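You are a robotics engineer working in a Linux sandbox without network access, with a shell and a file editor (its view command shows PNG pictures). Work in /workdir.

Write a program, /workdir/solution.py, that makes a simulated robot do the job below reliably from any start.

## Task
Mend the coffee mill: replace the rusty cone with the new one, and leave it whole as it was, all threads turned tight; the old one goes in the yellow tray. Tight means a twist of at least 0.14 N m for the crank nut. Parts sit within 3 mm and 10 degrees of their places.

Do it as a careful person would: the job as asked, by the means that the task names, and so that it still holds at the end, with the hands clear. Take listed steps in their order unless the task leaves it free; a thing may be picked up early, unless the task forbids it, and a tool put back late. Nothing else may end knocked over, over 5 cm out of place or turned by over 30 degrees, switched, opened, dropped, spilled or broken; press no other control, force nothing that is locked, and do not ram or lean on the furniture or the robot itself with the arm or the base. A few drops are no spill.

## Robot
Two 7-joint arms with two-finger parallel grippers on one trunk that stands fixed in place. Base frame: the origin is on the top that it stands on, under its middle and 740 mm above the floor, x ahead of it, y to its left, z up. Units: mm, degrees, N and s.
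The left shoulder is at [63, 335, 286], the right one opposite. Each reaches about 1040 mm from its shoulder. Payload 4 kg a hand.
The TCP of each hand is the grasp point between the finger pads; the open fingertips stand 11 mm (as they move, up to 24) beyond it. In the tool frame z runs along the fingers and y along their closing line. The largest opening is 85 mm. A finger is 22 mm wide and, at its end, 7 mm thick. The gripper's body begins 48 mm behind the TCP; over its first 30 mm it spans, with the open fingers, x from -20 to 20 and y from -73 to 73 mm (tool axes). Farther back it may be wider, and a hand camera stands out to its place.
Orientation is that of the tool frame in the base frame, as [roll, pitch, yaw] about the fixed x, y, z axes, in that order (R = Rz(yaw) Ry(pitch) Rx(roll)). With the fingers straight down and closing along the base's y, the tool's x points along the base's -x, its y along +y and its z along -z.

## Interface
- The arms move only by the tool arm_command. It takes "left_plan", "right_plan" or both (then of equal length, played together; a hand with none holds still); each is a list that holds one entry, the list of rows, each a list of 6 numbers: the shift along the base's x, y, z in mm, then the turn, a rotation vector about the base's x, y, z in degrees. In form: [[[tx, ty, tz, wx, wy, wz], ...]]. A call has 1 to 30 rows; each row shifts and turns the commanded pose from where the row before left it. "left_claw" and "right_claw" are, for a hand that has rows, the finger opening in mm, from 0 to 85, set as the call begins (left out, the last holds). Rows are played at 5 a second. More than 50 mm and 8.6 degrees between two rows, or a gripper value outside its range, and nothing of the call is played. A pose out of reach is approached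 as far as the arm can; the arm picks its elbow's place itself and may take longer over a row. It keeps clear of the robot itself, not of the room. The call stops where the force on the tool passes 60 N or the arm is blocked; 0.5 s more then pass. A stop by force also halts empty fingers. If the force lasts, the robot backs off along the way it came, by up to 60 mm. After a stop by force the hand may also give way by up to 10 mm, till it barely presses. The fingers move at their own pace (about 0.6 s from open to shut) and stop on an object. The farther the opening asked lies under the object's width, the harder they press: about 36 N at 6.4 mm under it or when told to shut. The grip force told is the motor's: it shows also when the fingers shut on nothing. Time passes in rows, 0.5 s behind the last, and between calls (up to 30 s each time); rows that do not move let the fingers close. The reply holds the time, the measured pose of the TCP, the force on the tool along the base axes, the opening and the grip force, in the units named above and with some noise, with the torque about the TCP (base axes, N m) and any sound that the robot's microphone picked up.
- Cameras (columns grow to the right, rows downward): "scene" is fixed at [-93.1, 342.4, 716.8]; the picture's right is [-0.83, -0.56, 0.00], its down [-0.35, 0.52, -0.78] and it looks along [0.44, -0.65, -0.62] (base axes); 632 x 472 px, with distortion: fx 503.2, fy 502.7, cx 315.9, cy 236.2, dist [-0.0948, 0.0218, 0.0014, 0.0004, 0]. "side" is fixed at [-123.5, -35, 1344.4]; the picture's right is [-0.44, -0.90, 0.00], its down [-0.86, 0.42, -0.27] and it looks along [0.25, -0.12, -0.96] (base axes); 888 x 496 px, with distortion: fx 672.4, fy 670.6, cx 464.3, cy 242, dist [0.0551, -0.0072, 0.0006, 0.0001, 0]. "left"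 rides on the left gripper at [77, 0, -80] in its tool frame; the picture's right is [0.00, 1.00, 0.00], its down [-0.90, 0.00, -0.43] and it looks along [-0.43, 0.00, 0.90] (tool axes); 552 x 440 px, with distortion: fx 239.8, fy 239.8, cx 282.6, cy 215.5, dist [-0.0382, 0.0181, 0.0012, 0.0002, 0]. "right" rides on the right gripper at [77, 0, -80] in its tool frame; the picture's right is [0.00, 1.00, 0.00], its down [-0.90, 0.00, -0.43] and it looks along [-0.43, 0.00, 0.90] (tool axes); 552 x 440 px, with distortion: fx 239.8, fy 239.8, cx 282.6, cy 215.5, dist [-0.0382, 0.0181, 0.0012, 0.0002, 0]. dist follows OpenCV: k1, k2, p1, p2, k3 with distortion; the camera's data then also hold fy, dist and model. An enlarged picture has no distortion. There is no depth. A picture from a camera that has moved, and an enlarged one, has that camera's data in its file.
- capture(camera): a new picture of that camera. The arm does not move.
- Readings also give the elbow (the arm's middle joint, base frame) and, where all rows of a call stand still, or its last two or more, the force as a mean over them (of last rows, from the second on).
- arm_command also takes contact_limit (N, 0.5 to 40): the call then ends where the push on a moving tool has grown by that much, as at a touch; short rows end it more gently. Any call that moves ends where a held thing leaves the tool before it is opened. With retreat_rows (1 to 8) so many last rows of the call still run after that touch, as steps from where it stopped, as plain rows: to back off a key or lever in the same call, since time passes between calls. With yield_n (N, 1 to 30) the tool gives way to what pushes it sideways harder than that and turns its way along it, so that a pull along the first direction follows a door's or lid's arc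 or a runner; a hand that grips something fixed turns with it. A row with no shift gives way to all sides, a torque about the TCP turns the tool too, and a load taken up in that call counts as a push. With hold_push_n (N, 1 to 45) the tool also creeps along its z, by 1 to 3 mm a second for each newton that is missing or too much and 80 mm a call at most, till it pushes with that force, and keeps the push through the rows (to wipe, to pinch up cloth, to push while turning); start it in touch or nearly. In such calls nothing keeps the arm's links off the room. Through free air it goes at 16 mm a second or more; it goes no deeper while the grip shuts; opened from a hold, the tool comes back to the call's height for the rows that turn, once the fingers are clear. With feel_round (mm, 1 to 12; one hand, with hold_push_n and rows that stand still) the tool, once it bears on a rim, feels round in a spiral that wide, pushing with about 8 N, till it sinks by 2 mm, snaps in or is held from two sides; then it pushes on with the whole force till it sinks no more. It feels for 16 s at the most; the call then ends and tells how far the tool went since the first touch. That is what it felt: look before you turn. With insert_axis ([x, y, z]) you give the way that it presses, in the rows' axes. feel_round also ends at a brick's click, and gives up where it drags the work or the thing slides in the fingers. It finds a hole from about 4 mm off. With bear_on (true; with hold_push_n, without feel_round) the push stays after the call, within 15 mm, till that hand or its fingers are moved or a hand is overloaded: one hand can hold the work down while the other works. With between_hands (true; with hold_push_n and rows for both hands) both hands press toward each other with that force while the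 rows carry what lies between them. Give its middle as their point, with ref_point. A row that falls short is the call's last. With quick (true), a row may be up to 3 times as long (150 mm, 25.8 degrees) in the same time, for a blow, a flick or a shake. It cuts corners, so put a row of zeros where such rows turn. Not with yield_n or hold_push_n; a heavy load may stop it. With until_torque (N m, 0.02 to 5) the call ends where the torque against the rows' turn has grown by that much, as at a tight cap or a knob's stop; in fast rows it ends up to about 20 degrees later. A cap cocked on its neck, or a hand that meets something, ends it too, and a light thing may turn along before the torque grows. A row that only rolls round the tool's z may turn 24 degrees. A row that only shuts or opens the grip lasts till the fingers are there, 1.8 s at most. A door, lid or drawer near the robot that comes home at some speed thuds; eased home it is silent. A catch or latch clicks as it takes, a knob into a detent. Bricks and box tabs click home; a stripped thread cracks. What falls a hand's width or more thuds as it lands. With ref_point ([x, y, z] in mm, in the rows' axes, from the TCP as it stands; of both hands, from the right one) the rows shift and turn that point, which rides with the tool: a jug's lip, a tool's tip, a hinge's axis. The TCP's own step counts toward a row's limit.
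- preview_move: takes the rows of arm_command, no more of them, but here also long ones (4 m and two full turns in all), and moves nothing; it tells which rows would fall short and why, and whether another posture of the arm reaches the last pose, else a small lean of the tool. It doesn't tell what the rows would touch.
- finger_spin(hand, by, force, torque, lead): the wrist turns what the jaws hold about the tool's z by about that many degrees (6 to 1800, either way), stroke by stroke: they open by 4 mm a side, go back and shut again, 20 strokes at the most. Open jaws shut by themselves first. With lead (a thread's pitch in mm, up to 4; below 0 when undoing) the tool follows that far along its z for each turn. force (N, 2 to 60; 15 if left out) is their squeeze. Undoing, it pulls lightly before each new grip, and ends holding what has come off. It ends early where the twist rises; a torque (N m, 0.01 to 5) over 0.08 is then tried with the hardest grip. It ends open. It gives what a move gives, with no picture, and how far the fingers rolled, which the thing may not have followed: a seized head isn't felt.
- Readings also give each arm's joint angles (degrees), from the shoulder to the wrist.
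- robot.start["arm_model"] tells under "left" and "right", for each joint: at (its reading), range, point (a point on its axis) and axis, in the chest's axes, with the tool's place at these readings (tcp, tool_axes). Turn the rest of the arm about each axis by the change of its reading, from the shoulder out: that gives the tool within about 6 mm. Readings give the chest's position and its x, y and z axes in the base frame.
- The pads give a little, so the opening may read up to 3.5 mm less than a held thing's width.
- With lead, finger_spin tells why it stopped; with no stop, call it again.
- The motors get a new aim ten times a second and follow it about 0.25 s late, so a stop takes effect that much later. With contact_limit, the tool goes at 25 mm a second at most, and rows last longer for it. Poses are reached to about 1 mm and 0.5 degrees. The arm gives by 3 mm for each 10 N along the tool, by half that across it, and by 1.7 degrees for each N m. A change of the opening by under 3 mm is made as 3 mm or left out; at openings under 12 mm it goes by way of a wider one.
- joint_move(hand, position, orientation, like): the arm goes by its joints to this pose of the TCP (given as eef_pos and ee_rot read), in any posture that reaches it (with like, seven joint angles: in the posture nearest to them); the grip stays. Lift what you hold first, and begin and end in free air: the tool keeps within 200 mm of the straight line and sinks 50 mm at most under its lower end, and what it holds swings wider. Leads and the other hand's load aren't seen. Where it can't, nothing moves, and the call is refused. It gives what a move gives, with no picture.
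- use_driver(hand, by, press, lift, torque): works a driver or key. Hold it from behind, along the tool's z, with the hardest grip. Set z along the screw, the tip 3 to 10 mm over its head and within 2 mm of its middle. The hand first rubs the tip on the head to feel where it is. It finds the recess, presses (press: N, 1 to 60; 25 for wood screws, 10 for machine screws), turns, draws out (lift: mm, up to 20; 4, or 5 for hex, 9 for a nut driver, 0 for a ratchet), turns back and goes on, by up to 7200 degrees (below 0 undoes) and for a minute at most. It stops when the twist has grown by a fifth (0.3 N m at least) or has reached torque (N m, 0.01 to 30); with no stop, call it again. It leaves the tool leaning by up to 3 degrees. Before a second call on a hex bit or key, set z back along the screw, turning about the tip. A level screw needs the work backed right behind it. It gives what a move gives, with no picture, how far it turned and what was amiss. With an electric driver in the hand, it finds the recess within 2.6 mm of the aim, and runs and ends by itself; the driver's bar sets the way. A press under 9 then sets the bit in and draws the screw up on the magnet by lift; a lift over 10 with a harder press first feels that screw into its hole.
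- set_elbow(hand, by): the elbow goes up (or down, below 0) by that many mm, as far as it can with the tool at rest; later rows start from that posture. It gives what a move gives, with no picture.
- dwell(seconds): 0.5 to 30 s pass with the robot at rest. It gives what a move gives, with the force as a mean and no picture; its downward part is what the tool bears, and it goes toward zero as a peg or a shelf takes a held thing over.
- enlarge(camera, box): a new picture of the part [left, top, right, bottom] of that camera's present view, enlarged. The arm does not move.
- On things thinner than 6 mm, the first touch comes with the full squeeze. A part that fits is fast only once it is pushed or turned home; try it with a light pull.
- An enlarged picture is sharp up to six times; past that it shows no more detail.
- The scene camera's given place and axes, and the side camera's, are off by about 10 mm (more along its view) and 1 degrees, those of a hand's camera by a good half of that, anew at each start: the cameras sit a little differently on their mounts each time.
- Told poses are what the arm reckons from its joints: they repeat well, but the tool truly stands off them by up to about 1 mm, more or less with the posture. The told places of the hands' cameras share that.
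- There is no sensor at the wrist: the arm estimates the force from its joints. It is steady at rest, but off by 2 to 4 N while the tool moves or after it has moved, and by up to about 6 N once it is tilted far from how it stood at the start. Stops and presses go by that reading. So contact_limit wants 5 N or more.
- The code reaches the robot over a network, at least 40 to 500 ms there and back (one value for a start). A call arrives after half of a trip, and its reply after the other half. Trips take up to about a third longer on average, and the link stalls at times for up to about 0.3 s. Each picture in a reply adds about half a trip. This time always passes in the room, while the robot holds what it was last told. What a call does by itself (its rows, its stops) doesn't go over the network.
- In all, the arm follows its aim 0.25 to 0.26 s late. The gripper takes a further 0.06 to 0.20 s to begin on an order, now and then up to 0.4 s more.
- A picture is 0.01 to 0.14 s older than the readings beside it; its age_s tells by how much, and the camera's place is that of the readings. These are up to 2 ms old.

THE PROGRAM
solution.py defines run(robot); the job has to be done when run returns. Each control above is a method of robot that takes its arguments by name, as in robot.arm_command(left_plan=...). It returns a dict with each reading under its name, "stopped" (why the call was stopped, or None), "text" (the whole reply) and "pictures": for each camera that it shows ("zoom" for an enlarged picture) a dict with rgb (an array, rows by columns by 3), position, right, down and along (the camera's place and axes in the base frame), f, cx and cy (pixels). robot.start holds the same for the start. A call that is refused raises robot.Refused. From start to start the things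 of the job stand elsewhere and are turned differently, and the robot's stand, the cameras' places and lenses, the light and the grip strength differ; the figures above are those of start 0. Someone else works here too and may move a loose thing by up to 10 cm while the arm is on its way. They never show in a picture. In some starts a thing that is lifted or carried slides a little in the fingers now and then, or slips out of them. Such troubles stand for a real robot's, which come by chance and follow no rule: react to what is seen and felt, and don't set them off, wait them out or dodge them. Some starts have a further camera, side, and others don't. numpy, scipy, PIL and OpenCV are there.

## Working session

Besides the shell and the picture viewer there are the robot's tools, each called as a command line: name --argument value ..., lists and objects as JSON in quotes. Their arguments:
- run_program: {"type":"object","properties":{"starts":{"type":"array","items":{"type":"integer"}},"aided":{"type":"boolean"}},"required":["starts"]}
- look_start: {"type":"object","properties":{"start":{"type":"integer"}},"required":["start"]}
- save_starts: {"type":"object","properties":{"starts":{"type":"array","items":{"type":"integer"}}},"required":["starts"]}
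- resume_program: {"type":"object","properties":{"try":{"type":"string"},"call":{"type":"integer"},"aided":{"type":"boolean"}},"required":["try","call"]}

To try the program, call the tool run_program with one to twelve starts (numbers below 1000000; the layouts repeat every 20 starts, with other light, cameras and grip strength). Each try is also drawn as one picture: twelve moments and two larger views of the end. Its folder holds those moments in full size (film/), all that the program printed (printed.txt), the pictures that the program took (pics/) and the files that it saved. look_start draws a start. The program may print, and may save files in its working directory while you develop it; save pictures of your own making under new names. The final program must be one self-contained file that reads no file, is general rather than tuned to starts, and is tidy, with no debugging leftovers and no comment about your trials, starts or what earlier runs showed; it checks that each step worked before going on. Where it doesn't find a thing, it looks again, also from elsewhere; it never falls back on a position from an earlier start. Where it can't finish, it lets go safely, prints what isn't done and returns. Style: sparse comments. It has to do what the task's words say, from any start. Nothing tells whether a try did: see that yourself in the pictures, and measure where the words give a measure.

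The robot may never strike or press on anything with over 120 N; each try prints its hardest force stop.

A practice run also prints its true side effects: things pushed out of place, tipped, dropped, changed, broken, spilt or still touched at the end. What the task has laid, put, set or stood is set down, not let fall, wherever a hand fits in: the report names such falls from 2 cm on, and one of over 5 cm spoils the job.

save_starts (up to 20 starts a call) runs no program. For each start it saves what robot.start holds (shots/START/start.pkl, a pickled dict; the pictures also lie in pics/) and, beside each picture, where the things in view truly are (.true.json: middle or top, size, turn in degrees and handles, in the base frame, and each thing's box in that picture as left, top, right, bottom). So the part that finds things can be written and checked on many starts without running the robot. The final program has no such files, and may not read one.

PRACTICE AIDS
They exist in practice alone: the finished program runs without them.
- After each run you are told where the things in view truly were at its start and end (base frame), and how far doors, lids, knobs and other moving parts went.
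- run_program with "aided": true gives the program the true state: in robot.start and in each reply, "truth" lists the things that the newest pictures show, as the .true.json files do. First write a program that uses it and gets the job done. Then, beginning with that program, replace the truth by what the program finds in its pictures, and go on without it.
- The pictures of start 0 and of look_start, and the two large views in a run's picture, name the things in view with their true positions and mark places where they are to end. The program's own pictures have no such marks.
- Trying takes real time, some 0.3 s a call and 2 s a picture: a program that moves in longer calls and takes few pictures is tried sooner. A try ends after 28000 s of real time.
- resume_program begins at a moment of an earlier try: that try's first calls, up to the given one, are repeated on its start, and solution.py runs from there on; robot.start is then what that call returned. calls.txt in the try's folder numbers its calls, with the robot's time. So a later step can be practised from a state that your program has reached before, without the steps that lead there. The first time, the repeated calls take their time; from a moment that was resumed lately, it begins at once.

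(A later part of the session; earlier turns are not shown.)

```bash
cd /workdir; ls; wc -l src/*.py; cat mk.sh; cat src/a_geom.py src/b_models.py
```

```text
dd.py
dev.py
drops_all.pkl
e1.py
e10.py
e2.py
e3.py
e4.py
e5.py
e6.py
e7.py
e8.py
e9.py
ed.py
g1.py
g2.py
g3.py
g4.py
g5.py
geo.py
hook.py
hook_drop.py
hunt_res.pkl
lib0.py
m1.py
mk.sh
o1.txt
o2.txt
pics
pk.py
runs
rv.py
shots
showlog.py
solution.py
src
src_015
src_017
src_019
start0
t1.py
t2.py
t3.py
t4.py
t5.py
t6.py
t7.py
t8.py
tools.py
tr.sh
v1.py
v2.py
v3.py
v4.py
v5.py
v6.py
v6b.py
v7.py
v8.py
view
w1.py
w2.py
  234 src/a_geom.py
  161 src/b_models.py
  249 src/c_vision.py
  134 src/c_wfind.py
   93 src/d_room.py
   88 src/d_sgrasp.py
  227 src/e_arm.py
  764 src/f_job.py
 1950 total
#!/bin/bash
cd /workdir; cat src/*.py > solution.py; [ "$1" = final ] || cat hook.py >> solution.py; [ "$1" = drop ] && cat hook_drop.py >> solution.py; python -c "import ast;ast.parse(open('solution.py').read())" && wc -l solution.py
"""Mend the coffee mill: take it apart, swap the cone, and build it up again.

Things are found by fitting edge models of them to the hand cameras' pictures.
A pose is a 4 x 4 matrix. The tool's yaw is the way that its camera side points.
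"""
from collections import namedtuple
from contextlib import suppress
from functools import lru_cache

import cv2
import numpy as np
from scipy import ndimage
from scipy.spatial import ConvexHull, cKDTree
from scipy.spatial.transform import Rotation

X, Y, Z = np.eye(3)


# ---------------------------------------------------------------- geometry

def wrap(angle, period=360.0):
    return (angle + period / 2) % period - period / 2


def unit(v):
    return v / np.maximum(np.linalg.norm(v, axis=-1, keepdims=True), 1e-9)


def turn(vector):
    return Rotation.from_rotvec(vector, degrees=True).as_matrix()


def rotvec(R):
    return Rotation.from_matrix(R[:3, :3]).as_rotvec(degrees=True)


def frame(position=(0, 0, 0), R=np.eye(3)):
    T = np.eye(4)
    T[:3, :3], T[:3, 3] = R, position
    return T


def inverse(T):
    return frame(-T[:3, :3].T @ T[:3, 3], T[:3, :3].T)


def apply(T, points):
    return np.asarray(points, float) @ T[:3, :3].T + T[:3, 3]


def swept(poses, points):
    """The points at each of many poses."""
    return points @ poses[:, :3, :3].transpose(0, 2, 1) + poses[:, None, :3, 3]


def shifted(T, by):
    return frame(T[:3, 3] + by, T[:3, :3])


def standing(x=0.0, y=0.0, z=0.0, yaw=0.0):
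    return frame((x, y, z), turn(Z * yaw))


def tool(position, yaw, tilt=0.0):
    """Fingers down, the camera towards `yaw`; a positive tilt points the fingers to the camera's side."""
    return frame(position, turn(Z * yaw) @ np.diag([1.0, -1.0, -1.0]) @ turn(Y * tilt))


def backed(T, by):
    return T @ frame((0, 0, -by))


def raised(T, z):
    return shifted(T, Z * max(z - T[2, 3], 0))


def grid(*axes):
    return np.stack(np.meshgrid(*axes, indexing="ij"), -1).reshape(-1, len(axes)).astype(float)


def span(reach, step):
    return np.arange(-np.ceil(reach / step), np.ceil(reach / step) + 0.5) * step


def bearing(v):
    return float(np.degrees(np.arctan2(v[1], v[0])))


def heading(angle):
    return turn(Z * angle)[:, 0]


def sphere(n):
    z, a = np.linspace(1, -1, n), np.arange(n) * 2.39996
    return np.c_[np.sqrt(1 - z * z) * np.cos(a), np.sqrt(1 - z * z) * np.sin(a), z]


COMPASS = cKDTree(sphere(900))


def between(a, b):
    """The least turn from direction a to direction b, as a rotation vector."""
    axis = np.cross(a, b)
    return unit(axis) * np.degrees(np.arctan2(np.linalg.norm(axis), np.dot(a, b)))


def lean(T):
    return float(np.degrees(np.arccos(np.clip(T[2, 2], -1, 1))))


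def apart(A, B):
    return float(np.linalg.norm(A[:3, 3] - B[:3, 3]))


def askew(A, B):
    return float(np.linalg.norm(rotvec(A @ inverse(B))))


def ring(radius, z, x=0.0, y=0.0, n=32):
    a = np.arange(n) * 2 * np.pi / n
    return np.c_[x + radius * np.cos(a), y + radius * np.sin(a), np.full(n, float(z))]


def square(half_x, half_y, z, x=0.0, y=0.0):
    return np.array([[x + i * half_x, y + j * half_y, z] for i, j in ((1, 1), (-1, 1), (-1, -1), (1, -1))], float)


def block(half_x, half_y, z0, z1, x=0.0, y=0.0):
    return np.vstack([square(half_x, half_y, z0, x, y), square(half_x, half_y, z1, x, y)])


def lathe(profile, x=0.0, y=0.0, n=32):
    return np.vstack([ring(r, z, x, y, n) for r, z in profile])


class Shape:
    """Convex solids (smooth ones show only their outline) and closed marks on upper or lower faces."""

    def __init__(self, solids=(), smooth=(), marks=(), under=(), blind=()):
        self.pieces = solids, smooth, marks, under, blind
        corners, edges, self.planes, self.boxes = [], [], [], []
        count = 0
        for points, kind in [(p, 2) for p in solids] + [(p, 1) for p in smooth] + [(p, 0) for p in blind]:
            hull = ConvexHull(points)
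            self.planes.append(np.unique(hull.equations.round(4), axis=0))
            self.boxes.append((hull.min_bound, hull.max_bound))
            for i, (simplex, others) in enumerate(zip(hull.simplices, hull.neighbors)):
                for k, j in enumerate(others):
                    m, n = hull.equations[i, :3], hull.equations[j, :3]
                    if kind and j > i and m @ n < 0.99999:
                        edges.append([*(np.delete(simplex, k) + count), *m, *n, kind == 2 and m @ n < 0.8])
            corners.append(points)
            count += len(points)
        self.bulk = np.vstack(corners) if corners else np.zeros((0, 3))
        for points, normal in [(p, Z) for p in marks] + [(p, -Z) for p in under]:
            n = len(points)
            edges += [[count + i, count + (i + 1) % n, *normal, *normal, True] for i in range(n)]
            corners.append(points)
            count += n
        edges = np.array(edges, float).reshape(-1, 9)
        self.corners = np.vstack(corners)
        self.ends = edges[:, :2].astype(int)
        self.normals = edges[:, 2:5], edges[:, 5:8]
        self.sharp = edges[:, 8] > 0
        low, high = self.corners.min(0), self.corners.max(0)
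        self.middle, self.radius = (low + high) / 2, np.linalg.norm(high - low) / 2

    def outline(self, eye, step):
        """Points, about `step` mm apart, of the edges that face the eye, with the edges' directions."""
        a, b = self.corners[self.ends[:, 0]], self.corners[self.ends[:, 1]]
        one, two = (((eye - a) * n).sum(1) > 0 for n in self.normals)
        shown = np.flatnonzero((one != two) | (self.sharp & one & two))
        length = np.linalg.norm(b[shown] - a[shown], axis=1)
        end = np.cumsum(length)
        at = np.arange(step / 2, end[-1] if len(end) else 0, step)
        i = np.searchsorted(end, at)
        edge, part = shown[i], 1 - (end[i] - at) / length[i]
        along = b[edge] - a[edge]
        return a[edge] + part[:, None] * along, unit(along), edge, part

    def first_hit(self, eye, rays, margin=0.0):
        """The multiple of each ray at which it meets the shape."""
        first = np.full(len(rays), np.inf)
        for planes in self.planes:
            slope = rays @ planes[:, :3].T
            t = (margin - planes[:, :3] @ eye - planes[:, 3]) / np.where(np.abs(slope) < 1e-9, 1e-9, slope)
            enter = np.where(slope < 0, t, 0).max(1, initial=0)
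            first = np.minimum(first, np.where(enter < np.where(slope >= 0, t, np.inf).min(1), enter, np.inf))
        return first

    def hides(self, points, eye, margin=-0.2):
        return self.first_hit(eye, points - eye, margin) < 1

    def gap(self, points, most):
        """About how far each point lies outside the shape, up to `most`."""
        gap = np.full(len(points), float(most))
        for planes, (low, high) in zip(self.planes, self.boxes):
            near = np.flatnonzero(((points > low - most) & (points < high + most)).all(1))
            gap[near] = np.minimum(gap[near], (points[near] @ planes[:, :3].T + planes[:, 3]).max(1))
        return gap


def clearance(points, known, most):
    """How far each point lies outside all the known (shape, pose) pairs, up to `most`."""
    flat = points.reshape(-1, 3)
    gap = np.full(len(flat), float(most))
    for shape, T in known:
        away = flat - apply(T, shape.middle)
        close = np.flatnonzero(np.einsum("ij,ij->i", away, away) < (shape.radius + most) ** 2)
        gap[close] = np.minimum(gap[close], shape.gap(apply(inverse(T), flat[close]), most))
    return gap.reshape(points.shape[:-1])


def pieces(shape, T=np.eye(4)):
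    solids, smooth, _, _, blind = shape.pieces
    return [apply(T, points) for points in [*solids, *smooth, *blind]]


def speckle(solids, step):
    """Points about `step` mm apart that stand for these convex solids."""
    points = []
    for corners in solids:
        for a, b, c in corners[ConvexHull(corners).simplices]:
            n = int(max(np.linalg.norm(b - a), np.linalg.norm(c - a), np.linalg.norm(c - b)) / step) + 1
            parts = grid(np.arange(n + 1), np.arange(n + 1)) / n
            points.append(a + parts[parts.sum(1) < 1.001] @ [b - a, c - a])
    points = np.vstack(points)
    points = points[np.argsort(-np.linalg.norm(points - points.mean(0), axis=1))]
    return points[np.unique((points / step).round(), axis=0, return_index=True)[1]]


def joined(*items):
    """One shape from upright (shape, pose) pairs."""
    return Shape(*([apply(T, piece) for shape, T in items for piece in shape.pieces[kind]] for kind in range(5)))


# ---------------------------------------------------------------- the things, in mm

def lobed(outer, inner, z, lobes):
    points = ring(1, z, n=8 * lobes)
    points[:, :2] *= (inner + (outer - inner) * np.cos(np.arange(8 * lobes) * np.pi / 8) ** 2)[:, None]
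    return points


def rounded(half_x, half_y, radius, z):
    return np.vstack([ring(radius, z, x, y, 16)[np.arange(4 * k, 4 * k + 5) % 16]
                      for k, (x, y, _) in enumerate(square(half_x - radius, half_y - radius, 0))])


SIDES = (1, -1)
RIM, SHAFT_TOP, PIN_X, KNOB_X, TRAY_FLOOR = 84.0, 125.0, 58.4, 76.3, 4.0
NUT_TIGHT, NUT_LOOSE, NUT_OPENING, PITCH, TIGHT = 114.3, 121.0, 39, 1.0, 0.14

MILL = Shape(
    [block(65, 65, 0, 6.5), block(57.3, 57.3, 43, 50.5)]
    + [block(7.6, 8.7, 76.5, RIM, k * 58.7) for k in SIDES]
    + [lathe([(3, RIM), (3, 93.3), (2.3, 94.5)], k * PIN_X, n=16) for k in SIDES],
    marks=[ring(51.4, RIM, n=64), ring(47.4, RIM, n=64)],
    blind=[block(52, 52, 6.5, 43)]
    + [np.array([heading(a + b) * r + Z * z for b in (0, 22.5) for r, z in ((19.2, 50), (22, 50), (48.4, 83.5), (51, 83.5))])
       for a in np.arange(16) * 22.5])
SHAFT = Shape([lathe([(4, 50), (4, 102.2)], n=16), block(2.95, 2.95, 102.2, 112.7),
               lathe([(3, 112.7), (3, 123.5), (2, SHAFT_TOP)], n=16)])
CONE = Shape(
    [lathe([(8.9, 14.5), (8.9, 33)])],
    smooth=[np.vstack([lobed(r, 0.87 * r, z, 9) for r, z in ((18, 0), (17.5, 3.5), (15.2, 9), (11.5, 13.2), (9, 14.5))])],
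    marks=[ring(4.55, 33), lobed(18, 15.7, 1.4, 9)], under=[ring(4.55, 0), lobed(18, 15.7, 0, 9)])
BAR = Shape(
    [block(67, 9, 0, 6.2), lathe([(8.9, 6.2), (8.9, 17.8)])] + [block(18.4, 6.9, 6.2, 11.6, k * 29.4) for k in SIDES],
    marks=[ring(4.75, 17.8)] + [ring(3.6, 6.2, k * PIN_X) for k in SIDES],
    under=[ring(4.75, 0)] + [ring(3.6, 0, k * PIN_X) for k in SIDES])
CRANK = Shape(
    [block(9, 9, 0, 12), block(38.2, 5.9, 4, 10, 46.5)],
    smooth=[lathe([(5.5, 19), (11.6, 27), (12.4, 31), (12.2, 35), (11, 38), (7, 39.8)], KNOB_X, n=24),
            lathe([(4.8, 10), (4.8, 19)], KNOB_X, n=16)],
    marks=[square(4.1, 4.1, 12)], under=[square(4.1, 4.1, 0)])
NUT = Shape(
    [lathe([(13, 4.8), (13, 15.8)])],
    smooth=[lathe([(8.9, 15.8), (7.4, 18), (5.2, 19.8), (2, 20.9)], n=24), lathe([(7, 0), (7, 4.8)], n=24)],
    marks=[ring(9, 15.9)], under=[ring(3.2, 0)])
TRAY = Shape([np.vstack([rounded(49.8, 42.4, 8, z) for z in (0, 22)])], marks=[rounded(47.3, 39.9, 6, 22)])
TRAY_WALLS = Shape(blind=[block(48, 41, 0, 2)] + [block(1.3, 42, 0, 22, k * 48.5) for k in SIDES]
                   + [block(49, 1.3, 0, 22, 0, k * 41.1) for k in SIDES])


# Boxes that the pads can take: middle, half sizes, closing axis, and how poor a hold it is. The first is the plain one.
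PINCHES = {
    CONE: [((0, 0, 27), (0, 8.75, 6), 1, 0), ((0, 0, 1.5), (0, 17.2, 1.5), 1, 14)],
    NUT: [((0, 0, 10.5), (0, 13.25, 5), 1, 0)],
    BAR: [((0, 0, 8.6), (0, 9, 8.6), 1, 0), ((0, 0, 14.7), (8.9, 0, 3.1), 0, 3), ((0, 0, 8.9), (7, 7, 8.9), 2, 3)]
    + [((k * 40, 0, 3.1), (10, 9, 3.1), 1, 6) for k in SIDES] + [((k * 28, 0, 5.8), (10, 6.9, 5.8), 2, 4) for k in SIDES],
    CRANK: [((0, 0, 9), (9, 9, 3), 1, 0), ((0, 0, 5), (9, 9, 5), 1, 3), ((0, 0, 6), (8, 8, 6), 2, 3),
            ((38, 0, 7), (10, 5.9, 3), 1, 5), ((KNOB_X, 0, 32), (12.4, 0, 3), 0, 4), ((KNOB_X, 0, 32), (0, 12.4, 3), 1, 10)]}


class Thing:
    """A loose thing. `colour` bounds the layers of a View at the points `tinted`, against the table's."""

    def __init__(self, name, shape, period, tinted, colour, body=None):
        self.name, self.shape, self.body, self.period = name, shape, body or shape, period
        self.round = period < 180
        self.tinted, self.colour = tinted, np.array(colour, float).T
        self.pose, self.views, self.lost = None, [], False

    def alike(self, A, B, shift=10, angle=25):
        """Whether two poses are nearly the same, for all that the thing's shape can tell."""
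        spin = 0 if self.round else wrap(bearing((inverse(A) @ B)[:, 0]), self.period)
        return (np.linalg.norm(apply(A, self.shape.middle) - apply(B, self.shape.middle)) < shift
                and lean(inverse(A) @ B) < angle and abs(spin) < angle)


def toppling(hull, weight):
    """For each direction of the compass that may point down, the one that does once the thing has come to rest."""
    solid, share = ConvexHull(hull), np.linspace(0, 1, 30)[:, None, None, None]
    faces = solid.equations[:, :3]
    edges = unit(faces[:, None] * (1 - share) + faces[solid.neighbors] * share).reshape(-1, 3)
    downs = np.vstack([COMPASS.data, edges[np.unique((edges * 40).round(), axis=0, return_index=True)[1]]])
    height = ((hull - weight) @ downs.T).max(0)
    lowest = np.array([near[height[near].argmin()] for near in cKDTree(downs).query_ball_point(downs, 0.14)])
    for _ in range(6):
        lowest = lowest[lowest]
    return downs[lowest[:COMPASS.n]]


class Part(Thing):
    """A part of the mill. `home` is its proper pose on the mill, `seat` its present one, `weight` its centre of mass."""

    def __init__(self, name, shape, period, tinted, colour, home, weight):
        super().__init__(name, shape, period, tinted, colour)
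        self.home = self.seat = home
        self.points = speckle(pieces(shape), 7)
        self.hull, self.weight = shape.bulk[ConvexHull(shape.bulk).vertices], np.array(weight, float)
        self.ends = toppling(self.hull, self.weight)
        self.rest = self.lying(self.ends[-1])
        self.rests = [self.lying(down) for down in self.ends[::9]] + [self.rest] * 30
        self.misses, self.tried = 0, []

    def lying(self, down):
        """The pose on the table in which that direction of the part points down."""
        R = turn(between(down, -Z)) if down[2] < 0.999 else turn(180 * X)
        return frame(-Z * (self.hull @ R[2]).min(), R)


def yaws(thing, step):
    return np.linspace(0, thing.period, int(np.ceil(thing.period / step)), endpoint=False) if thing.period else [0.0]


CAMERA = frame((77, 0, -80), turn(-Y * 25.5) @ turn(Z * 90))


def fingertip(opening):
    """How far the fingers reach beyond the TCP."""
    return np.sqrt(57.15 ** 2 - (opening / 2 - 7) ** 2) - 34


def pads(opening):
    tip, face = fingertip(opening), 0.5085 * opening
    rubber = [(11.1, tip - 36.3)] + [(6.9 + 4.2 * np.cos(a), tip - 4.2 + 4.2 * np.sin(a)) for a in np.arange(4) * np.pi / 6]
    return Shape([block(11.1, 2.6, tip - 37, tip - 2.6, 0, k * (face + 4.1)) for k in SIDES],
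                 smooth=[np.array([(j * x, k * (face + y), z) for x, z in rubber for j in SIDES for y in (0, 1.5)])
                         for k in SIDES],
                 blind=[block(13, 8, tip - 67, tip - 37.5, 0, k * (face + 12)) for k in SIDES])


@lru_cache(maxsize=None)
def gripper(opening):
    """The room that the fingers and the palm take up, in the tool's frame."""
    tip, face = fingertip(opening), opening / 2
    links = [(11.3, [(face, tip), (face + 7.3, tip), (face + 13.5, tip - 9), (face + 15, tip - 37), (face, tip - 37)]),
             (14, [(face + 2, tip - 38), (face + 14, tip - 33), (face + 32, tip - 52), (face + 24, tip - 64)]),
             (20, [(face + 1, tip - 40), (face + 13, tip - 38), (face + 15, tip - 48), (21, -90), (6, -84)]),
             (15, [(face + 18, tip - 52), (face + 32, tip - 46), (63 + 0.15 * opening, -72), (45, -92)])]
    return Shape(blind=[np.array([(j * x, k * y, z) for y, z in side for j in SIDES]) for x, side in links for k in SIDES]
                 + [block(24, 20, -79, -48), lathe([(34, -56), (39, -79)], n=12)])


@lru_cache(maxsize=None)
def finger_points(opening, step):
    """Points of the fingers, which grow a little longer as they shut."""
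    tip, face = fingertip(max(opening - 15, 14)), opening / 2
    outline = [(7.3, 0, 0), (7.3, 3, 0), (11.2, 0, 3.6), (11.2, 7.3, 3), (7.3, 7.3, 1.5), (11.2, 13.5, 10),
               (11.2, 15, 37), (11.2, 0, 37)]
    corners = [np.array([(j * x, k * (face + y), tip - z) for x, y, z in outline for j in SIDES]) for k in SIDES]
    return np.vstack([*corners, speckle(corners, step)])


@lru_cache(maxsize=None)
def palm_points(opening, step):
    """Points of the rest of the hand, with its camera and wrist."""
    near = pieces(gripper(opening))[2:] + [block(26, 46, -112, -68, 70)]
    return np.vstack([speckle(near, step), speckle([lathe([(45, -80), (48, -350)], n=10)], 20)])


def hand_points(opening, fine=False):
    return np.vstack([finger_points(opening, 3 if fine else 7), palm_points(opening, 7 if fine else 20)])
```

```bash
cd /workdir; cat src/c_vision.py
```

```text
# ---------------------------------------------------------------- fitting shapes to pictures

class View:
    """An undistorted picture, the pose of its camera, and what is known to stand in the way."""

    def __init__(self, picture, pose, screens=(), white=0.0):
        self.rgb = np.ascontiguousarray(picture["rgb"])
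        self.pose, self.screens, self.white = pose, list(screens), white
        self.f, self.centre = picture["f"], np.array([picture["cx"], picture["cy"]])
        self.size = np.array(self.rgb.shape[1::-1])
        r, g, b = np.moveaxis(np.log(cv2.GaussianBlur(self.rgb.astype(np.float32), (0, 0), 0.8) + 12), 2, 0)
        self.layers = np.dstack([(r + g + b) / 3, 0.8 * (r - g), 0.6 * (g - b)])
        steps = np.linalg.norm(self.layers[:, 2:] - self.layers[:, :-2], axis=2) / 2
        self.faint = 0.008 + 3 * float(np.median(steps))
        self.fields = {}

    @property
    def eye(self):
        return self.pose[:3, 3]

    def project(self, points):
        local = (points - self.eye) @ self.pose[:3, :3]
        return local[..., :2] / np.maximum(local[..., 2:], 1.0) * self.f + self.centre

    def covers(self, pixels, border=2):
        return ((pixels >= border) & (pixels <= self.size - 1 - border)).all(-1)

    def ray(self, pixels):
        flat = (np.asarray(pixels, float) - self.centre) / self.f
        return np.concatenate([flat, np.ones_like(flat[..., :1])], -1) @ self.pose[:3, :3].T

    def on_level(self, pixels, z):
        ray = self.ray(pixels)
        return self.eye + ray * ((z - self.eye[2]) / np.minimum(ray[..., 2:], -1e-3))

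    def scale(self, point):
        """Pixels for each mm at that point."""
        return self.f / max((point - self.eye) @ self.pose[:3, 2], 20.0)

    def pick(self, image, points):
        """The image's values at these points, and zero outside it."""
        pixels = self.project(points).round().astype(int)
        inside = pixels.clip(0, self.size - 1)
        return image[inside[..., 1], inside[..., 0]] * self.covers(pixels, 0)

    def coloured(self, thing):
        return cv2.inRange(self.layers, *(thing.colour + self.white)) > 0

    def stencil(self, pieces, grow=0):
        """The pixels that these convex sets of points cover."""
        image = np.zeros(self.rgb.shape[:2], np.uint8)
        for points in pieces:
            cv2.fillConvexPoly(image, cv2.convexHull(self.project(points).clip(-2e4, 2e4).round().astype(np.int32)), 1)
        return cv2.dilate(image, np.ones((2 * grow + 1,) * 2, np.uint8)) > 0

    def screened(self, points, screens=(), margin=0.6):
        hidden = np.zeros(len(points), bool)
        for shape, T in [*self.screens, *screens]:
            back = inverse(T)
            hidden |= shape.hides(apply(back, points), apply(back, self.eye), margin)
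        return hidden

    def edges(self, shape, T, screens=(), spacing=5.0, border=3):
        """Edge points of the shape that this view should show: place, direction, pixel, normal."""
        eye, middle = apply(inverse(T), self.eye), apply(T, shape.middle)
        if not self.covers(self.project(middle), border - 1.5 * shape.radius * self.scale(middle)):
            return np.zeros((0, 3)), np.zeros((0, 2)), np.zeros((0, 2))
        step = max(spacing / self.scale(middle), 0.3)
        local, along, edge, part = shape.outline(eye, step)
        points = apply(T, local)
        pixels = self.project(points)
        keep = np.flatnonzero(self.covers(pixels, border))
        keep = keep[~shape.hides(local[keep], eye)]
        keep = keep[~self.screened(points[keep], screens)]
        run = self.project(apply(T, local[keep] + 0.1 * along[keep])) - pixels[keep]
        return local[keep], pixels[keep], unit(run)[:, ::-1] * [1, -1]

    def field(self, blur):
        """The picture's edges as vectors at twice their angle, spread over `blur` pixels."""
        if 0 not in self.fields:
            gx, gy = (cv2.Sobel(self.layers, cv2.CV_32F, i, 1 - i) / 8 for i in (1, 0))
            doubled = np.dstack([(gx * gx - gy * gy).sum(2), 2 * (gx * gy).sum(2)])
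            power = np.linalg.norm(doubled, axis=2)
            angle = np.arctan2(doubled[..., 1], doubled[..., 0]) / 2
            v, u = np.indices(power.shape, dtype=np.float32)
            ahead, behind = (cv2.remap(power, u + k * np.cos(angle), v + k * np.sin(angle), cv2.INTER_LINEAR)
                             for k in SIDES)
            self.fields[0] = doubled * (((power >= ahead) & (power >= behind)) / (power + self.faint ** 2))[..., None]
        blur = 1.4 ** round(np.log(max(blur, 1.0)) / np.log(1.4))
        if blur not in self.fields:
            soft = cv2.GaussianBlur(self.fields[0], (0, 0), blur) * 2.5 * blur
            soft[[0, -1]], soft[:, [0, -1]] = 0, 0
            self.fields[blur] = soft / np.maximum(np.linalg.norm(soft, axis=2, keepdims=True), 1)
        return self.fields[blur]

    def profiles(self, pixels, normals, offsets):
        """Contrast across each edge point, at evenly spaced offsets along its normal."""
        gap = offsets[1] - offsets[0]
        reach = np.r_[offsets[0] - gap, offsets, offsets[-1] + gap]
        total = 0
        for side in (-1.5, 0, 1.5):
            start = pixels + side * normals[:, ::-1] * [1, -1]
            at = (start[:, None] + reach[:, None] * normals[:, None]).astype(np.float32)
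            total = total + cv2.remap(self.layers, at, None, cv2.INTER_LINEAR, borderMode=cv2.BORDER_REPLICATE)
        return np.linalg.norm(total[:, 2:] - total[:, :-2], axis=2) / (6 * gap)

    def peaks(self, pixels, normals, reach):
        """Where edges cross each normal, and how clear (0 to 1) each is."""
        offsets = np.arange(-np.ceil(reach) - 1, np.ceil(reach) + 1.5)
        contrast = self.profiles(pixels, normals, offsets)
        before, here, after = contrast[:, :-2], contrast[:, 1:-1], contrast[:, 2:]
        fine = 0.5 * (before - after) / np.minimum(before - 2 * here + after, -1e-9)
        clear = here ** 2 / (here ** 2 + self.faint ** 2) * (0.6 + 0.4 * here / (here + 0.1))
        return offsets[1:-1] + fine.clip(-0.5, 0.5), clear * ((here >= before) & (here > after))


def nudge(T, step, pivot):
    """T after a shift and a turn about the pivot, both in the axes of the frame `pivot`."""
    return pivot @ frame(step[:3], turn(step[3:])) @ inverse(pivot) @ T


def slopes(view, points, normals, pivot):
    """How far each edge point moves along its normal for each of nudge's six numbers."""
    R = view.pose[:3, :3]
    local = (points - view.eye) @ R
    depth = local[:, 2:]
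    push = np.c_[normals, -(normals * local[:, :2]).sum(1, keepdims=True) / depth] * view.f / depth
    push = push @ R.T @ pivot[:3, :3]
    return np.c_[push, np.cross(apply(inverse(pivot), points), push) * np.pi / 180]


def attraction(at, clear, offset, width):
    """The mean place of the edges near each offset, and how much to trust it."""
    pull = clear * np.exp(-0.5 * ((at - offset[:, None]) / width) ** 2)
    total = pull.sum(1)
    return (pull * at).sum(1) / (total + 1e-9), total / (total + 0.25)


def agreement(views, shape, T, screens=(), slack=0.35):
    """The share of the shape's edges that the pictures bear out, and their length in mm."""
    hits, length = [np.zeros(0)], 0.0
    for view in views:
        local, pixels, normals = view.edges(shape, T, screens)
        if len(local):
            scale = view.scale(apply(T, shape.middle))
            width = max(0.9, slack * scale)
            at, clear = view.peaks(pixels, normals, 2 * width)
            hits.append((clear * np.exp(-0.5 * (at / width) ** 2)).max(1))
            length = max(length, len(local) * max(5.0 / scale, 0.3))
    hits = np.concatenate(hits)
    return (float(hits.sum() / (len(hits) + 3)), length)


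def scan(view, shape, T, shifts, blur, screens=()):
    """How well the shape's edges meet the picture's when T is moved by each shift; `blur` is in mm."""
    scale = view.scale(apply(T, shape.middle))
    local, _, normals = view.edges(shape, T, screens, spacing=max(2.0, blur * scale), border=-60)
    doubled = np.c_[normals[:, 0] ** 2 - normals[:, 1] ** 2, 2 * normals[:, 0] * normals[:, 1]]
    pixels = view.project(apply(T, local) + shifts[:, None]).round().clip(0, view.size - 1).astype(int)
    whole = len(shape.outline(apply(inverse(T), view.eye), max(2.0 / scale, blur))[0])
    found = view.field(blur * scale)[pixels[..., 1], pixels[..., 0]]
    return np.einsum("nmk,mk->n", found, doubled) / max(len(local), 0.4 * whole)


def adjust(sights, T, spread, reach, axes=np.eye(3), pivot=(0, 0, 0), mount_spread=(0,) * 6):
    """Refine T, and the camera's place on its mount, from (view, shape, screens, fixed pose or None) sights."""
    spread = np.maximum(np.r_[spread, mount_spread].astype(float), 1e-4)
    moved, mount = np.zeros(12), np.eye(4)
    for stage_reach in (reach, min(reach / 2.5, 1.5), 0.5):
        found = []
        for view, shape, screens, fixed in sights:
            pose = T if fixed is None else fixed
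            local, pixels, normals = view.edges(shape, pose, screens)
            if len(local):
                wide = np.clip(stage_reach * view.scale(apply(pose, shape.middle)), 2.0, 45.0)
                found.append((view, fixed, local, pixels, normals, wide, *view.peaks(pixels, normals, 1.6 * wide)))
        for narrow in (0.7, 0.7, 0.55, 0.45, 0.35, 0.3, 0.25, 0.25):
            about = frame(apply(T, pivot), axes[:3, :3])
            stiffness, force = np.diag(spread ** -2), -moved * spread ** -2
            for view, fixed, local, pixels, normals, wide, at, clear in found:
                points = apply(T if fixed is None else fixed, local)
                offset = ((view.project(points) - pixels) * normals).sum(1)
                width = max(wide * narrow, 0.8)
                goal, trust = attraction(at, clear, offset, width)
                J = np.c_[slopes(view, points, normals, about) * (fixed is None),
                          -slopes(view, points, normals, view.pose)]
                weight = 0.15 * trust / width ** 2
                stiffness += (J.T * weight) @ J
                force += J.T @ (weight * (goal - offset))
            step = np.linalg.solve(stiffness, force)
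            T, moved = nudge(T, step[:6], about), moved + step
            if any(mount_spread):
                change = frame(step[6:9], turn(step[9:]))
                mount = mount @ change
                for view in {sight[0] for sight in sights}:
                    view.pose = view.pose @ change
    return T, mount


def fit(views, shape, T, spread, reach=3.0, screens=(), axes=np.eye(3), pivot=(0, 0, 0)):
    """Refine T. `spread` is how far each of its six numbers is expected to be off, in `axes`."""
    return adjust([(view, shape, screens, None) for view in views], T, spread, reach, axes, pivot)[0]


def stitch(tiles, whole, zoom=2):
    """One sharp picture from enlarged parts of a view, each brought to the exposure of the whole."""
    size = tuple(zoom * np.array(whole["rgb"].shape[1::-1]))
    f, cx, cy = zoom * whole["f"], zoom * whole["cx"], zoom * whole["cy"]
    rgb = None
    for tile in [whole, *tiles]:
        k = f / tile["f"]
        warp = np.array([[k, 0, cx - k * tile["cx"]], [0, k, cy - k * tile["cy"]]])
        laid = cv2.warpAffine(np.dstack([tile["rgb"], np.ones_like(tile["rgb"][..., 0])]).astype(np.float32), warp, size)
        if rgb is None:
            rgb = laid[..., :3]
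        inside = laid[..., 3] > 0.99
        rgb[inside] = laid[inside, :3] * np.median((rgb[inside] + 1) / (laid[inside, :3] + 1))
    return {"rgb": rgb.clip(0, 255).astype(np.uint8), "f": f, "cx": cx, "cy": cy}


def colour_share(view, thing, T, screens=()):
    points = apply(T, thing.tinted)
    shown = view.covers(view.project(points)) & ~view.screened(points, screens)
    return (view.pick(view.coloured(thing), points[shown]).sum() + 0.5) / (shown.sum() + 1)


def spot(view, thing, cells, rests, blur, bare, screens=(), count=4):
    """The likeliest poses of a thing that rests, in one of the given ways, on one of the cells amid bare table."""
    mask = view.coloured(thing)
    middles = cells + Z * thing.shape.middle[2]
    away = view.pick(cv2.distanceTransform(np.uint8(~mask), cv2.DIST_L2, 3) + 1e-3, middles)
    cells, found = cells[(away > 0) & (away < 1.5 * thing.shape.radius * view.scale(middles.mean(0)))], []
    for rest in rests:
        kept = cells[view.pick(mask, apply(rest, thing.tinted) + cells[:, None]).mean(1) > 0.45]
        patches = np.floor(kept[:, :2] / 70) @ [1000, 1]
        for patch in np.unique(patches):
            places = kept[patches == patch]
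            middle = places.mean(0)
            score = scan(view, thing.shape, shifted(rest, middle), places - middle, blur, screens)
            T = shifted(rest, places[score.argmax()])
            around = ring(1.3 * thing.shape.radius + 8, 0, *apply(T, thing.shape.middle)[:2])
            found.append((score.max() * (0.5 + min(view.pick(bare, around).mean(), 0.5)), T))
    best = []
    for _, T in sorted(found, key=lambda item: -item[0]):
        if len(best) < count and not any(thing.alike(T, other) for other in best):
            best.append(T)
    return best
```

```bash
cd /workdir; cat src/c_wfind.py src/d_room.py
```

```text
# ---------------------------------------------------------------- finding a part that lies any way up

RANDOM = np.random.default_rng(1)


@lru_cache(maxsize=None)
def sketches(shape):
    """For each direction of the compass, points of the edges that show from there, and their directions."""
    drawn = []
    for eye in shape.middle + 250 * COMPASS.data:
        points, along, _, _ = shape.outline(eye, shape.radius / 16)
        shown = np.flatnonzero(~shape.hides(points, eye))
        shown = shown[np.linspace(0, len(shown) - 1, 64).astype(int)]
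        drawn.append([points[shown], along[shown]])
    return np.array(drawn)


class Sight:
    """A view, made ready for rating many poses of a part that lies among known things."""

    def __init__(self, view, part, known, hidden, explained):
        self.view, self.part = view, part
        self.mask = (view.coloured(part) & ~bare_table(view, hidden) & ~hidden) * np.where(explained, 0.4, 1)
        pixels = grid(*(np.arange(1, n, 3) for n in view.size[::-1]))[:, ::-1]
        rays = view.ray(pixels)
        depth = view.eye[2] / np.maximum(-rays[:, 2], 0.05)
        for shape, T in known:
            on = np.flatnonzero(view.pick(view.stencil([apply(T, shape.bulk)]), view.eye + 100 * rays))
            depth[on] = np.minimum(depth[on], shape.first_hit(apply(inverse(T), view.eye), rays[on] @ T[:3, :3]))
        self.depth = cv2.resize(depth.reshape(-1, len(range(1, view.size[0], 3))), view.size, interpolation=0) * ~hidden

    def look_up(self, points):
        """The pixel of each point, and whether it is in plain view."""
        pixels = self.view.project(points).round().astype(int)
        u, v = np.moveaxis(pixels.clip(0, self.view.size - 1), -1, 0)
        return (v, u), self.view.covers(pixels) & ((points - self.view.eye) @ self.view.pose[:3, 2] < self.depth[v, u] + 3)

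    def tint(self, poses):
        at, shown = self.look_up(swept(poses, self.part.tinted))
        return ((self.mask[at] * shown).sum(1) + 0.3) / (shown.sum(1) + 1)

    def rate(self, poses, blur):
        """How well the picture bears out each pose; `blur` is in mm."""
        view, shape, scores = self.view, self.part.shape, []
        field = view.field(blur * view.scale(poses[:, :3, 3].mean(0)))
        for some in np.array_split(poses, len(poses) // 2000 + 1):
            eyes = np.einsum("nji,nj->ni", some[:, :3, :3], view.eye - some[:, :3, 3]) - shape.middle
            points, along = np.moveaxis(sketches(shape)[COMPASS.query(unit(eyes))[1]], 1, 0)
            world = swept(some, points)
            du, dv = np.moveaxis(unit(view.project(swept(some, points + along)) - view.project(world)), -1, 0)
            at, shown = self.look_up(world)
            met = (field[at] * np.stack([dv * dv - du * du, -2 * du * dv], -1)).sum(-1)
            edges = (met * shown).sum(1) / (0.6 * shown.sum(1) + 0.4 * shown.shape[1])
            scores.append(edges * np.minimum(0.2 + self.tint(some), 0.9))
        return np.concatenate(scores)

    def guesses(self, room, centre, n=150000):
        """Poses that put the part on pixels of its colour: at rest on the table, or any way up before a known thing."""
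        part, view = self.part, self.view
        v, u = np.indices(self.mask.shape).reshape(2, -1)
        rays, depth = view.ray(np.c_[u, v]), self.depth[v, u]
        points = view.eye + rays * depth[:, None]
        weight = self.mask[v, u] ** 2 * np.where(room.height[room.index(points)] > 15, 0.1, 1)
        weight = weight / (1 + (np.linalg.norm((points - centre)[:, :2], axis=1) / 140) ** 4) + 1e-9
        chosen = RANDOM.choice(len(weight), n, p=weight / weight.sum())
        rays, depth = rays[chosen], depth[chosen] - RANDOM.uniform(4, 45, n)
        poses = np.array(part.rests)[RANDOM.integers(len(part.rests), size=n)]
        poses[:, :3, :3] = turn(Z * RANDOM.uniform(0, 360, (n, 1))) @ poses[:, :3, :3]
        odd = RANDOM.random(n) < 0.5
        poses[odd, :3, :3] = turn(RANDOM.normal(size=(odd.sum(), 3)) * (110 if part.round else 25)) @ poses[odd, :3, :3]
        anchors = swept(poses, part.tinted[RANDOM.integers(len(part.tinted), size=(n, 1))])[:, 0]
        depth[~odd] = ((anchors[:, 2] - view.eye[2]) / rays[:, 2])[~odd]
        poses[:, :3, 3] += view.eye + rays * depth[:, None] - anchors
        return poses[self.tint(poses) > 0.35]


class Hunt:
    """The sights of one part that lies somewhere in the room."""

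    def __init__(self, part, room, known):
        self.part, self.room, self.known = part, room, known
        self.sights, self.seeds = [], np.zeros((0, 4, 4))

    def rate(self, poses, blur):
        """How well the sights bear out each pose, and less where the part cannot lie."""
        points = swept(poses, self.part.points[::len(self.part.points) // 24])
        sunk = (clearance(points, self.known, 0) < -2).mean(1)
        taken = (self.room.height[self.room.index(points)] > 15).mean(1)
        chance = np.exp(-5 * sunk - 0.4 * taken) * np.where(poses[:, 2, 2] > 0.95, 1, 0.94)
        return np.mean([sight.rate(poses, blur) for sight in self.sights], 0) * chance

    def distinct(self, poses, scores, count):
        """The best poses, leaving out those that are nearly the same as a better one."""
        poses = poses[np.argsort(-scores)[:3000]]
        marks = swept(poses, self.part.shape.middle + np.array([-12 * Z, 12 * Z, (0 if self.part.round else 30) * X]))
        left, kept = np.ones(len(poses), bool), []
        while left.any() and len(kept) < count:
            kept.append(left.argmax())
            left &= np.linalg.norm(marks - marks[kept[-1]], axis=2).max(1) > 6
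        return poses[kept]

    def climb(self, seeds, spreads, n=60):
        """Improve each seed by trying poses near it, within ever smaller spreads in mm."""
        middle, extent = self.part.tinted.mean(0), np.ptp(self.part.hull, axis=0)
        for spread in spreads:
            poses = np.repeat(seeds, n, 0)
            size = spread * RANDOM.uniform(0.2, 1, (len(poses), 1)) * (np.arange(len(poses)) % n > 0)[:, None]
            steps = RANDOM.normal(size=(3, len(poses), 3)) * size
            anchors = swept(poses, middle[None])[:, 0]
            anchors += 0.6 * steps[0] + 1.5 * steps[1][:, :1] * unit(anchors - self.sights[-1].view.eye)
            poses[:, :3, :3] = poses[:, :3, :3] @ turn(steps[2] * 200 / np.sqrt(extent @ extent - extent ** 2))
            poses[:, :3, 3] = anchors - poses[:, :3, :3] @ middle
            poses[:, 2, 3] -= swept(poses, self.part.hull)[..., 2].min(1).clip(max=0)
            scores = self.rate(poses, max(0.5 * spread, 0.5)).reshape(-1, n)
            seeds = poses.reshape(-1, n, 4, 4)[np.arange(len(seeds)), scores.argmax(1)]
        return self.distinct(seeds, scores.max(1), len(seeds))

    def add(self, sight, centre, hints):
        """Take in one more sight. Gives how well two sights bear out the likeliest pose, and that pose."""
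        self.sights.append(sight)
        guesses = np.vstack([sight.guesses(self.room, centre), self.seeds, hints])
        seeds = [self.climb(self.distinct(guesses, self.rate(guesses, blur), 40), blur * np.array([2, 2, 1.5, 1.5]))[:10]
                 for blur in ((0.9, 1.6) if self.part.round else (1.4, 2.5))]
        self.seeds = self.climb(np.vstack(seeds), (2, 1.5, 1.5, 1, 1))
        views, shape = [sight.view for sight in self.sights], self.part.shape
        fits = np.array([fit(views, shape, T, (2, 2, 2, 5, 5, 5), 1.5, self.known, pivot=shape.middle)
                         for T in self.seeds[:5]])
        shares = np.array([[agreement([view], shape, T, self.known)[0] for T in fits] for view in views])
        shares = np.sort([np.zeros(len(fits)), *shares], 0)[-2]
        scores = self.rate(fits, 0.75)
        best = np.argmax(shares + scores)
        return shares[best] + scores[best] * (len(views) > 1), fits[best]


# ---------------------------------------------------------------- free space

HOME = 275.0  # an arm swings freely with its wrist this near to its base


def table_colour(view):
    plain = cv2.blur(np.linalg.norm(view.layers - cv2.blur(view.layers, (7, 7)), axis=2), (7, 7)) < view.faint / 2
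    points = grid(np.arange(120, 420, 5), np.arange(-250, 250, 5), [0])
    u, v = view.project(points[view.pick(plain, points)]).round().astype(int).T
    return np.median(view.layers[v, u], 0)


def bare_table(view, hidden):
    """The pixels that show nothing but the table top."""
    zoom = max(view.f / 240, 1.0)
    soft = cv2.GaussianBlur(view.layers, (0, 0), 0.8 * zoom) - view.white
    gx, gy = (cv2.Sobel(soft, cv2.CV_32F, i, 1 - i) * zoom / 8 for i in (1, 0))
    plain = (np.sqrt((gx * gx + gy * gy).sum(2)) < 0.03) & (np.hypot(soft[..., 1], soft[..., 2]) < 0.045)
    plain &= (np.abs(soft[..., 0]) < 0.9) & ~hidden
    labels, _ = ndimage.label(ndimage.binary_opening(plain, iterations=round(2 * zoom)))
    areas = np.bincount(labels.ravel())
    areas[0] = 0
    return (areas > 0.25 * areas.max())[labels]


class Room:
    """For each cell of the table, a height above which the pictures have shown it to be free."""
    STEP, LEVELS, UNSEEN = 6.0, (0, 15, 30, 50, 75, 100, 140, 200), 290.0
    CORNER, CELLS = np.array([-240.0, -780.0]), (190, 260)

    def __init__(self, homes):
        self.cells = grid(*(c + self.STEP * np.arange(n) for c, n in zip(self.CORNER, self.CELLS)), [0])
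        self.height = np.full(self.CELLS, self.UNSEEN)
        self.home = np.any([self.disc(centre, HOME + 110) for centre in homes], 0)
        self.update()

    def disc(self, centre, radius):
        return np.linalg.norm(self.cells[:, :2] - centre[:2], axis=1).reshape(self.CELLS) < radius

    def update(self):
        self.tall, self.wide = (ndimage.grey_dilation(self.height, size=size) for size in (2, 7))
        indoors = np.zeros(self.CELLS, np.uint8)
        cv2.fillConvexPoly(indoors, cv2.convexHull(cv2.findNonZero(np.uint8(self.home | (self.height == 0)))), 1)
        self.outside = ndimage.distance_transform_edt(indoors == 0) * self.STEP

    def carve(self, view, free):
        for z in self.LEVELS:
            seen = view.pick(free, self.cells + Z * z).reshape(self.CELLS)
            self.height[seen] = np.minimum(self.height[seen], z)
        self.update()

    def block(self, centre, radius, height):
        inside = self.disc(centre, radius)
        self.height[inside] = np.maximum(self.height[inside], height)
        self.update()

    def index(self, points):
        cell = ((points[..., :2] - self.CORNER) / self.STEP).round().astype(int).clip(0, np.subtract(self.CELLS, 1))
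        return cell[..., 0], cell[..., 1]

    def skyline(self, known):
        """The heights, with those of the known things."""
        height = np.zeros(self.CELLS, np.float32)
        for points in sorted((p for item in known for p in pieces(*item)), key=lambda p: p[:, 2].max()):
            cv2.fillConvexPoly(height, cv2.convexHull(np.int32(np.c_[self.index(points)[::-1]])), points[:, 2].max())
        return np.maximum(height, self.height)

    def gaps(self, known):
        """How far each cell lies from anything but bare table."""
        return ndimage.distance_transform_edt(self.skyline(known) <= 0) * self.STEP

    def arch(self, poses, points, known, margin):
        """The poses, raised in one arch just so far that the points clear everything by the margin."""
        roof = ndimage.grey_dilation(self.skyline(known), size=2 * round(margin / self.STEP) + 1).clip(20) + margin
        world = swept(poses, points)
        z = poses[:, 2, 3] + (roof[self.index(world)] - world[..., 2]).max(1).clip(0)
        arched = poses.copy()
        arched[:, 2, 3] = np.minimum(np.maximum.accumulate(z), np.maximum.accumulate(z[::-1])[::-1])
        return arched

    def trespass(self, poses, points):
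        """For each pose, how far the points go out to where a wall may be."""
        return self.outside[self.index(swept(poses, points))].max(1)

    def crowding(self, poses, points):
        """For each pose, a cost for the points that come into or near space not known to be free."""
        world = swept(poses, points)
        cell, z = self.index(world), world[..., 2]
        touch = (z < self.tall[cell] - 0.5).sum(1)
        near = ((z < self.wide[cell] + 10) & (self.wide[cell] > 0)).sum(1)
        return 12 * (touch > 0) + 4 * touch + np.sqrt(near) + 2 * self.outside[cell].max(1)
```

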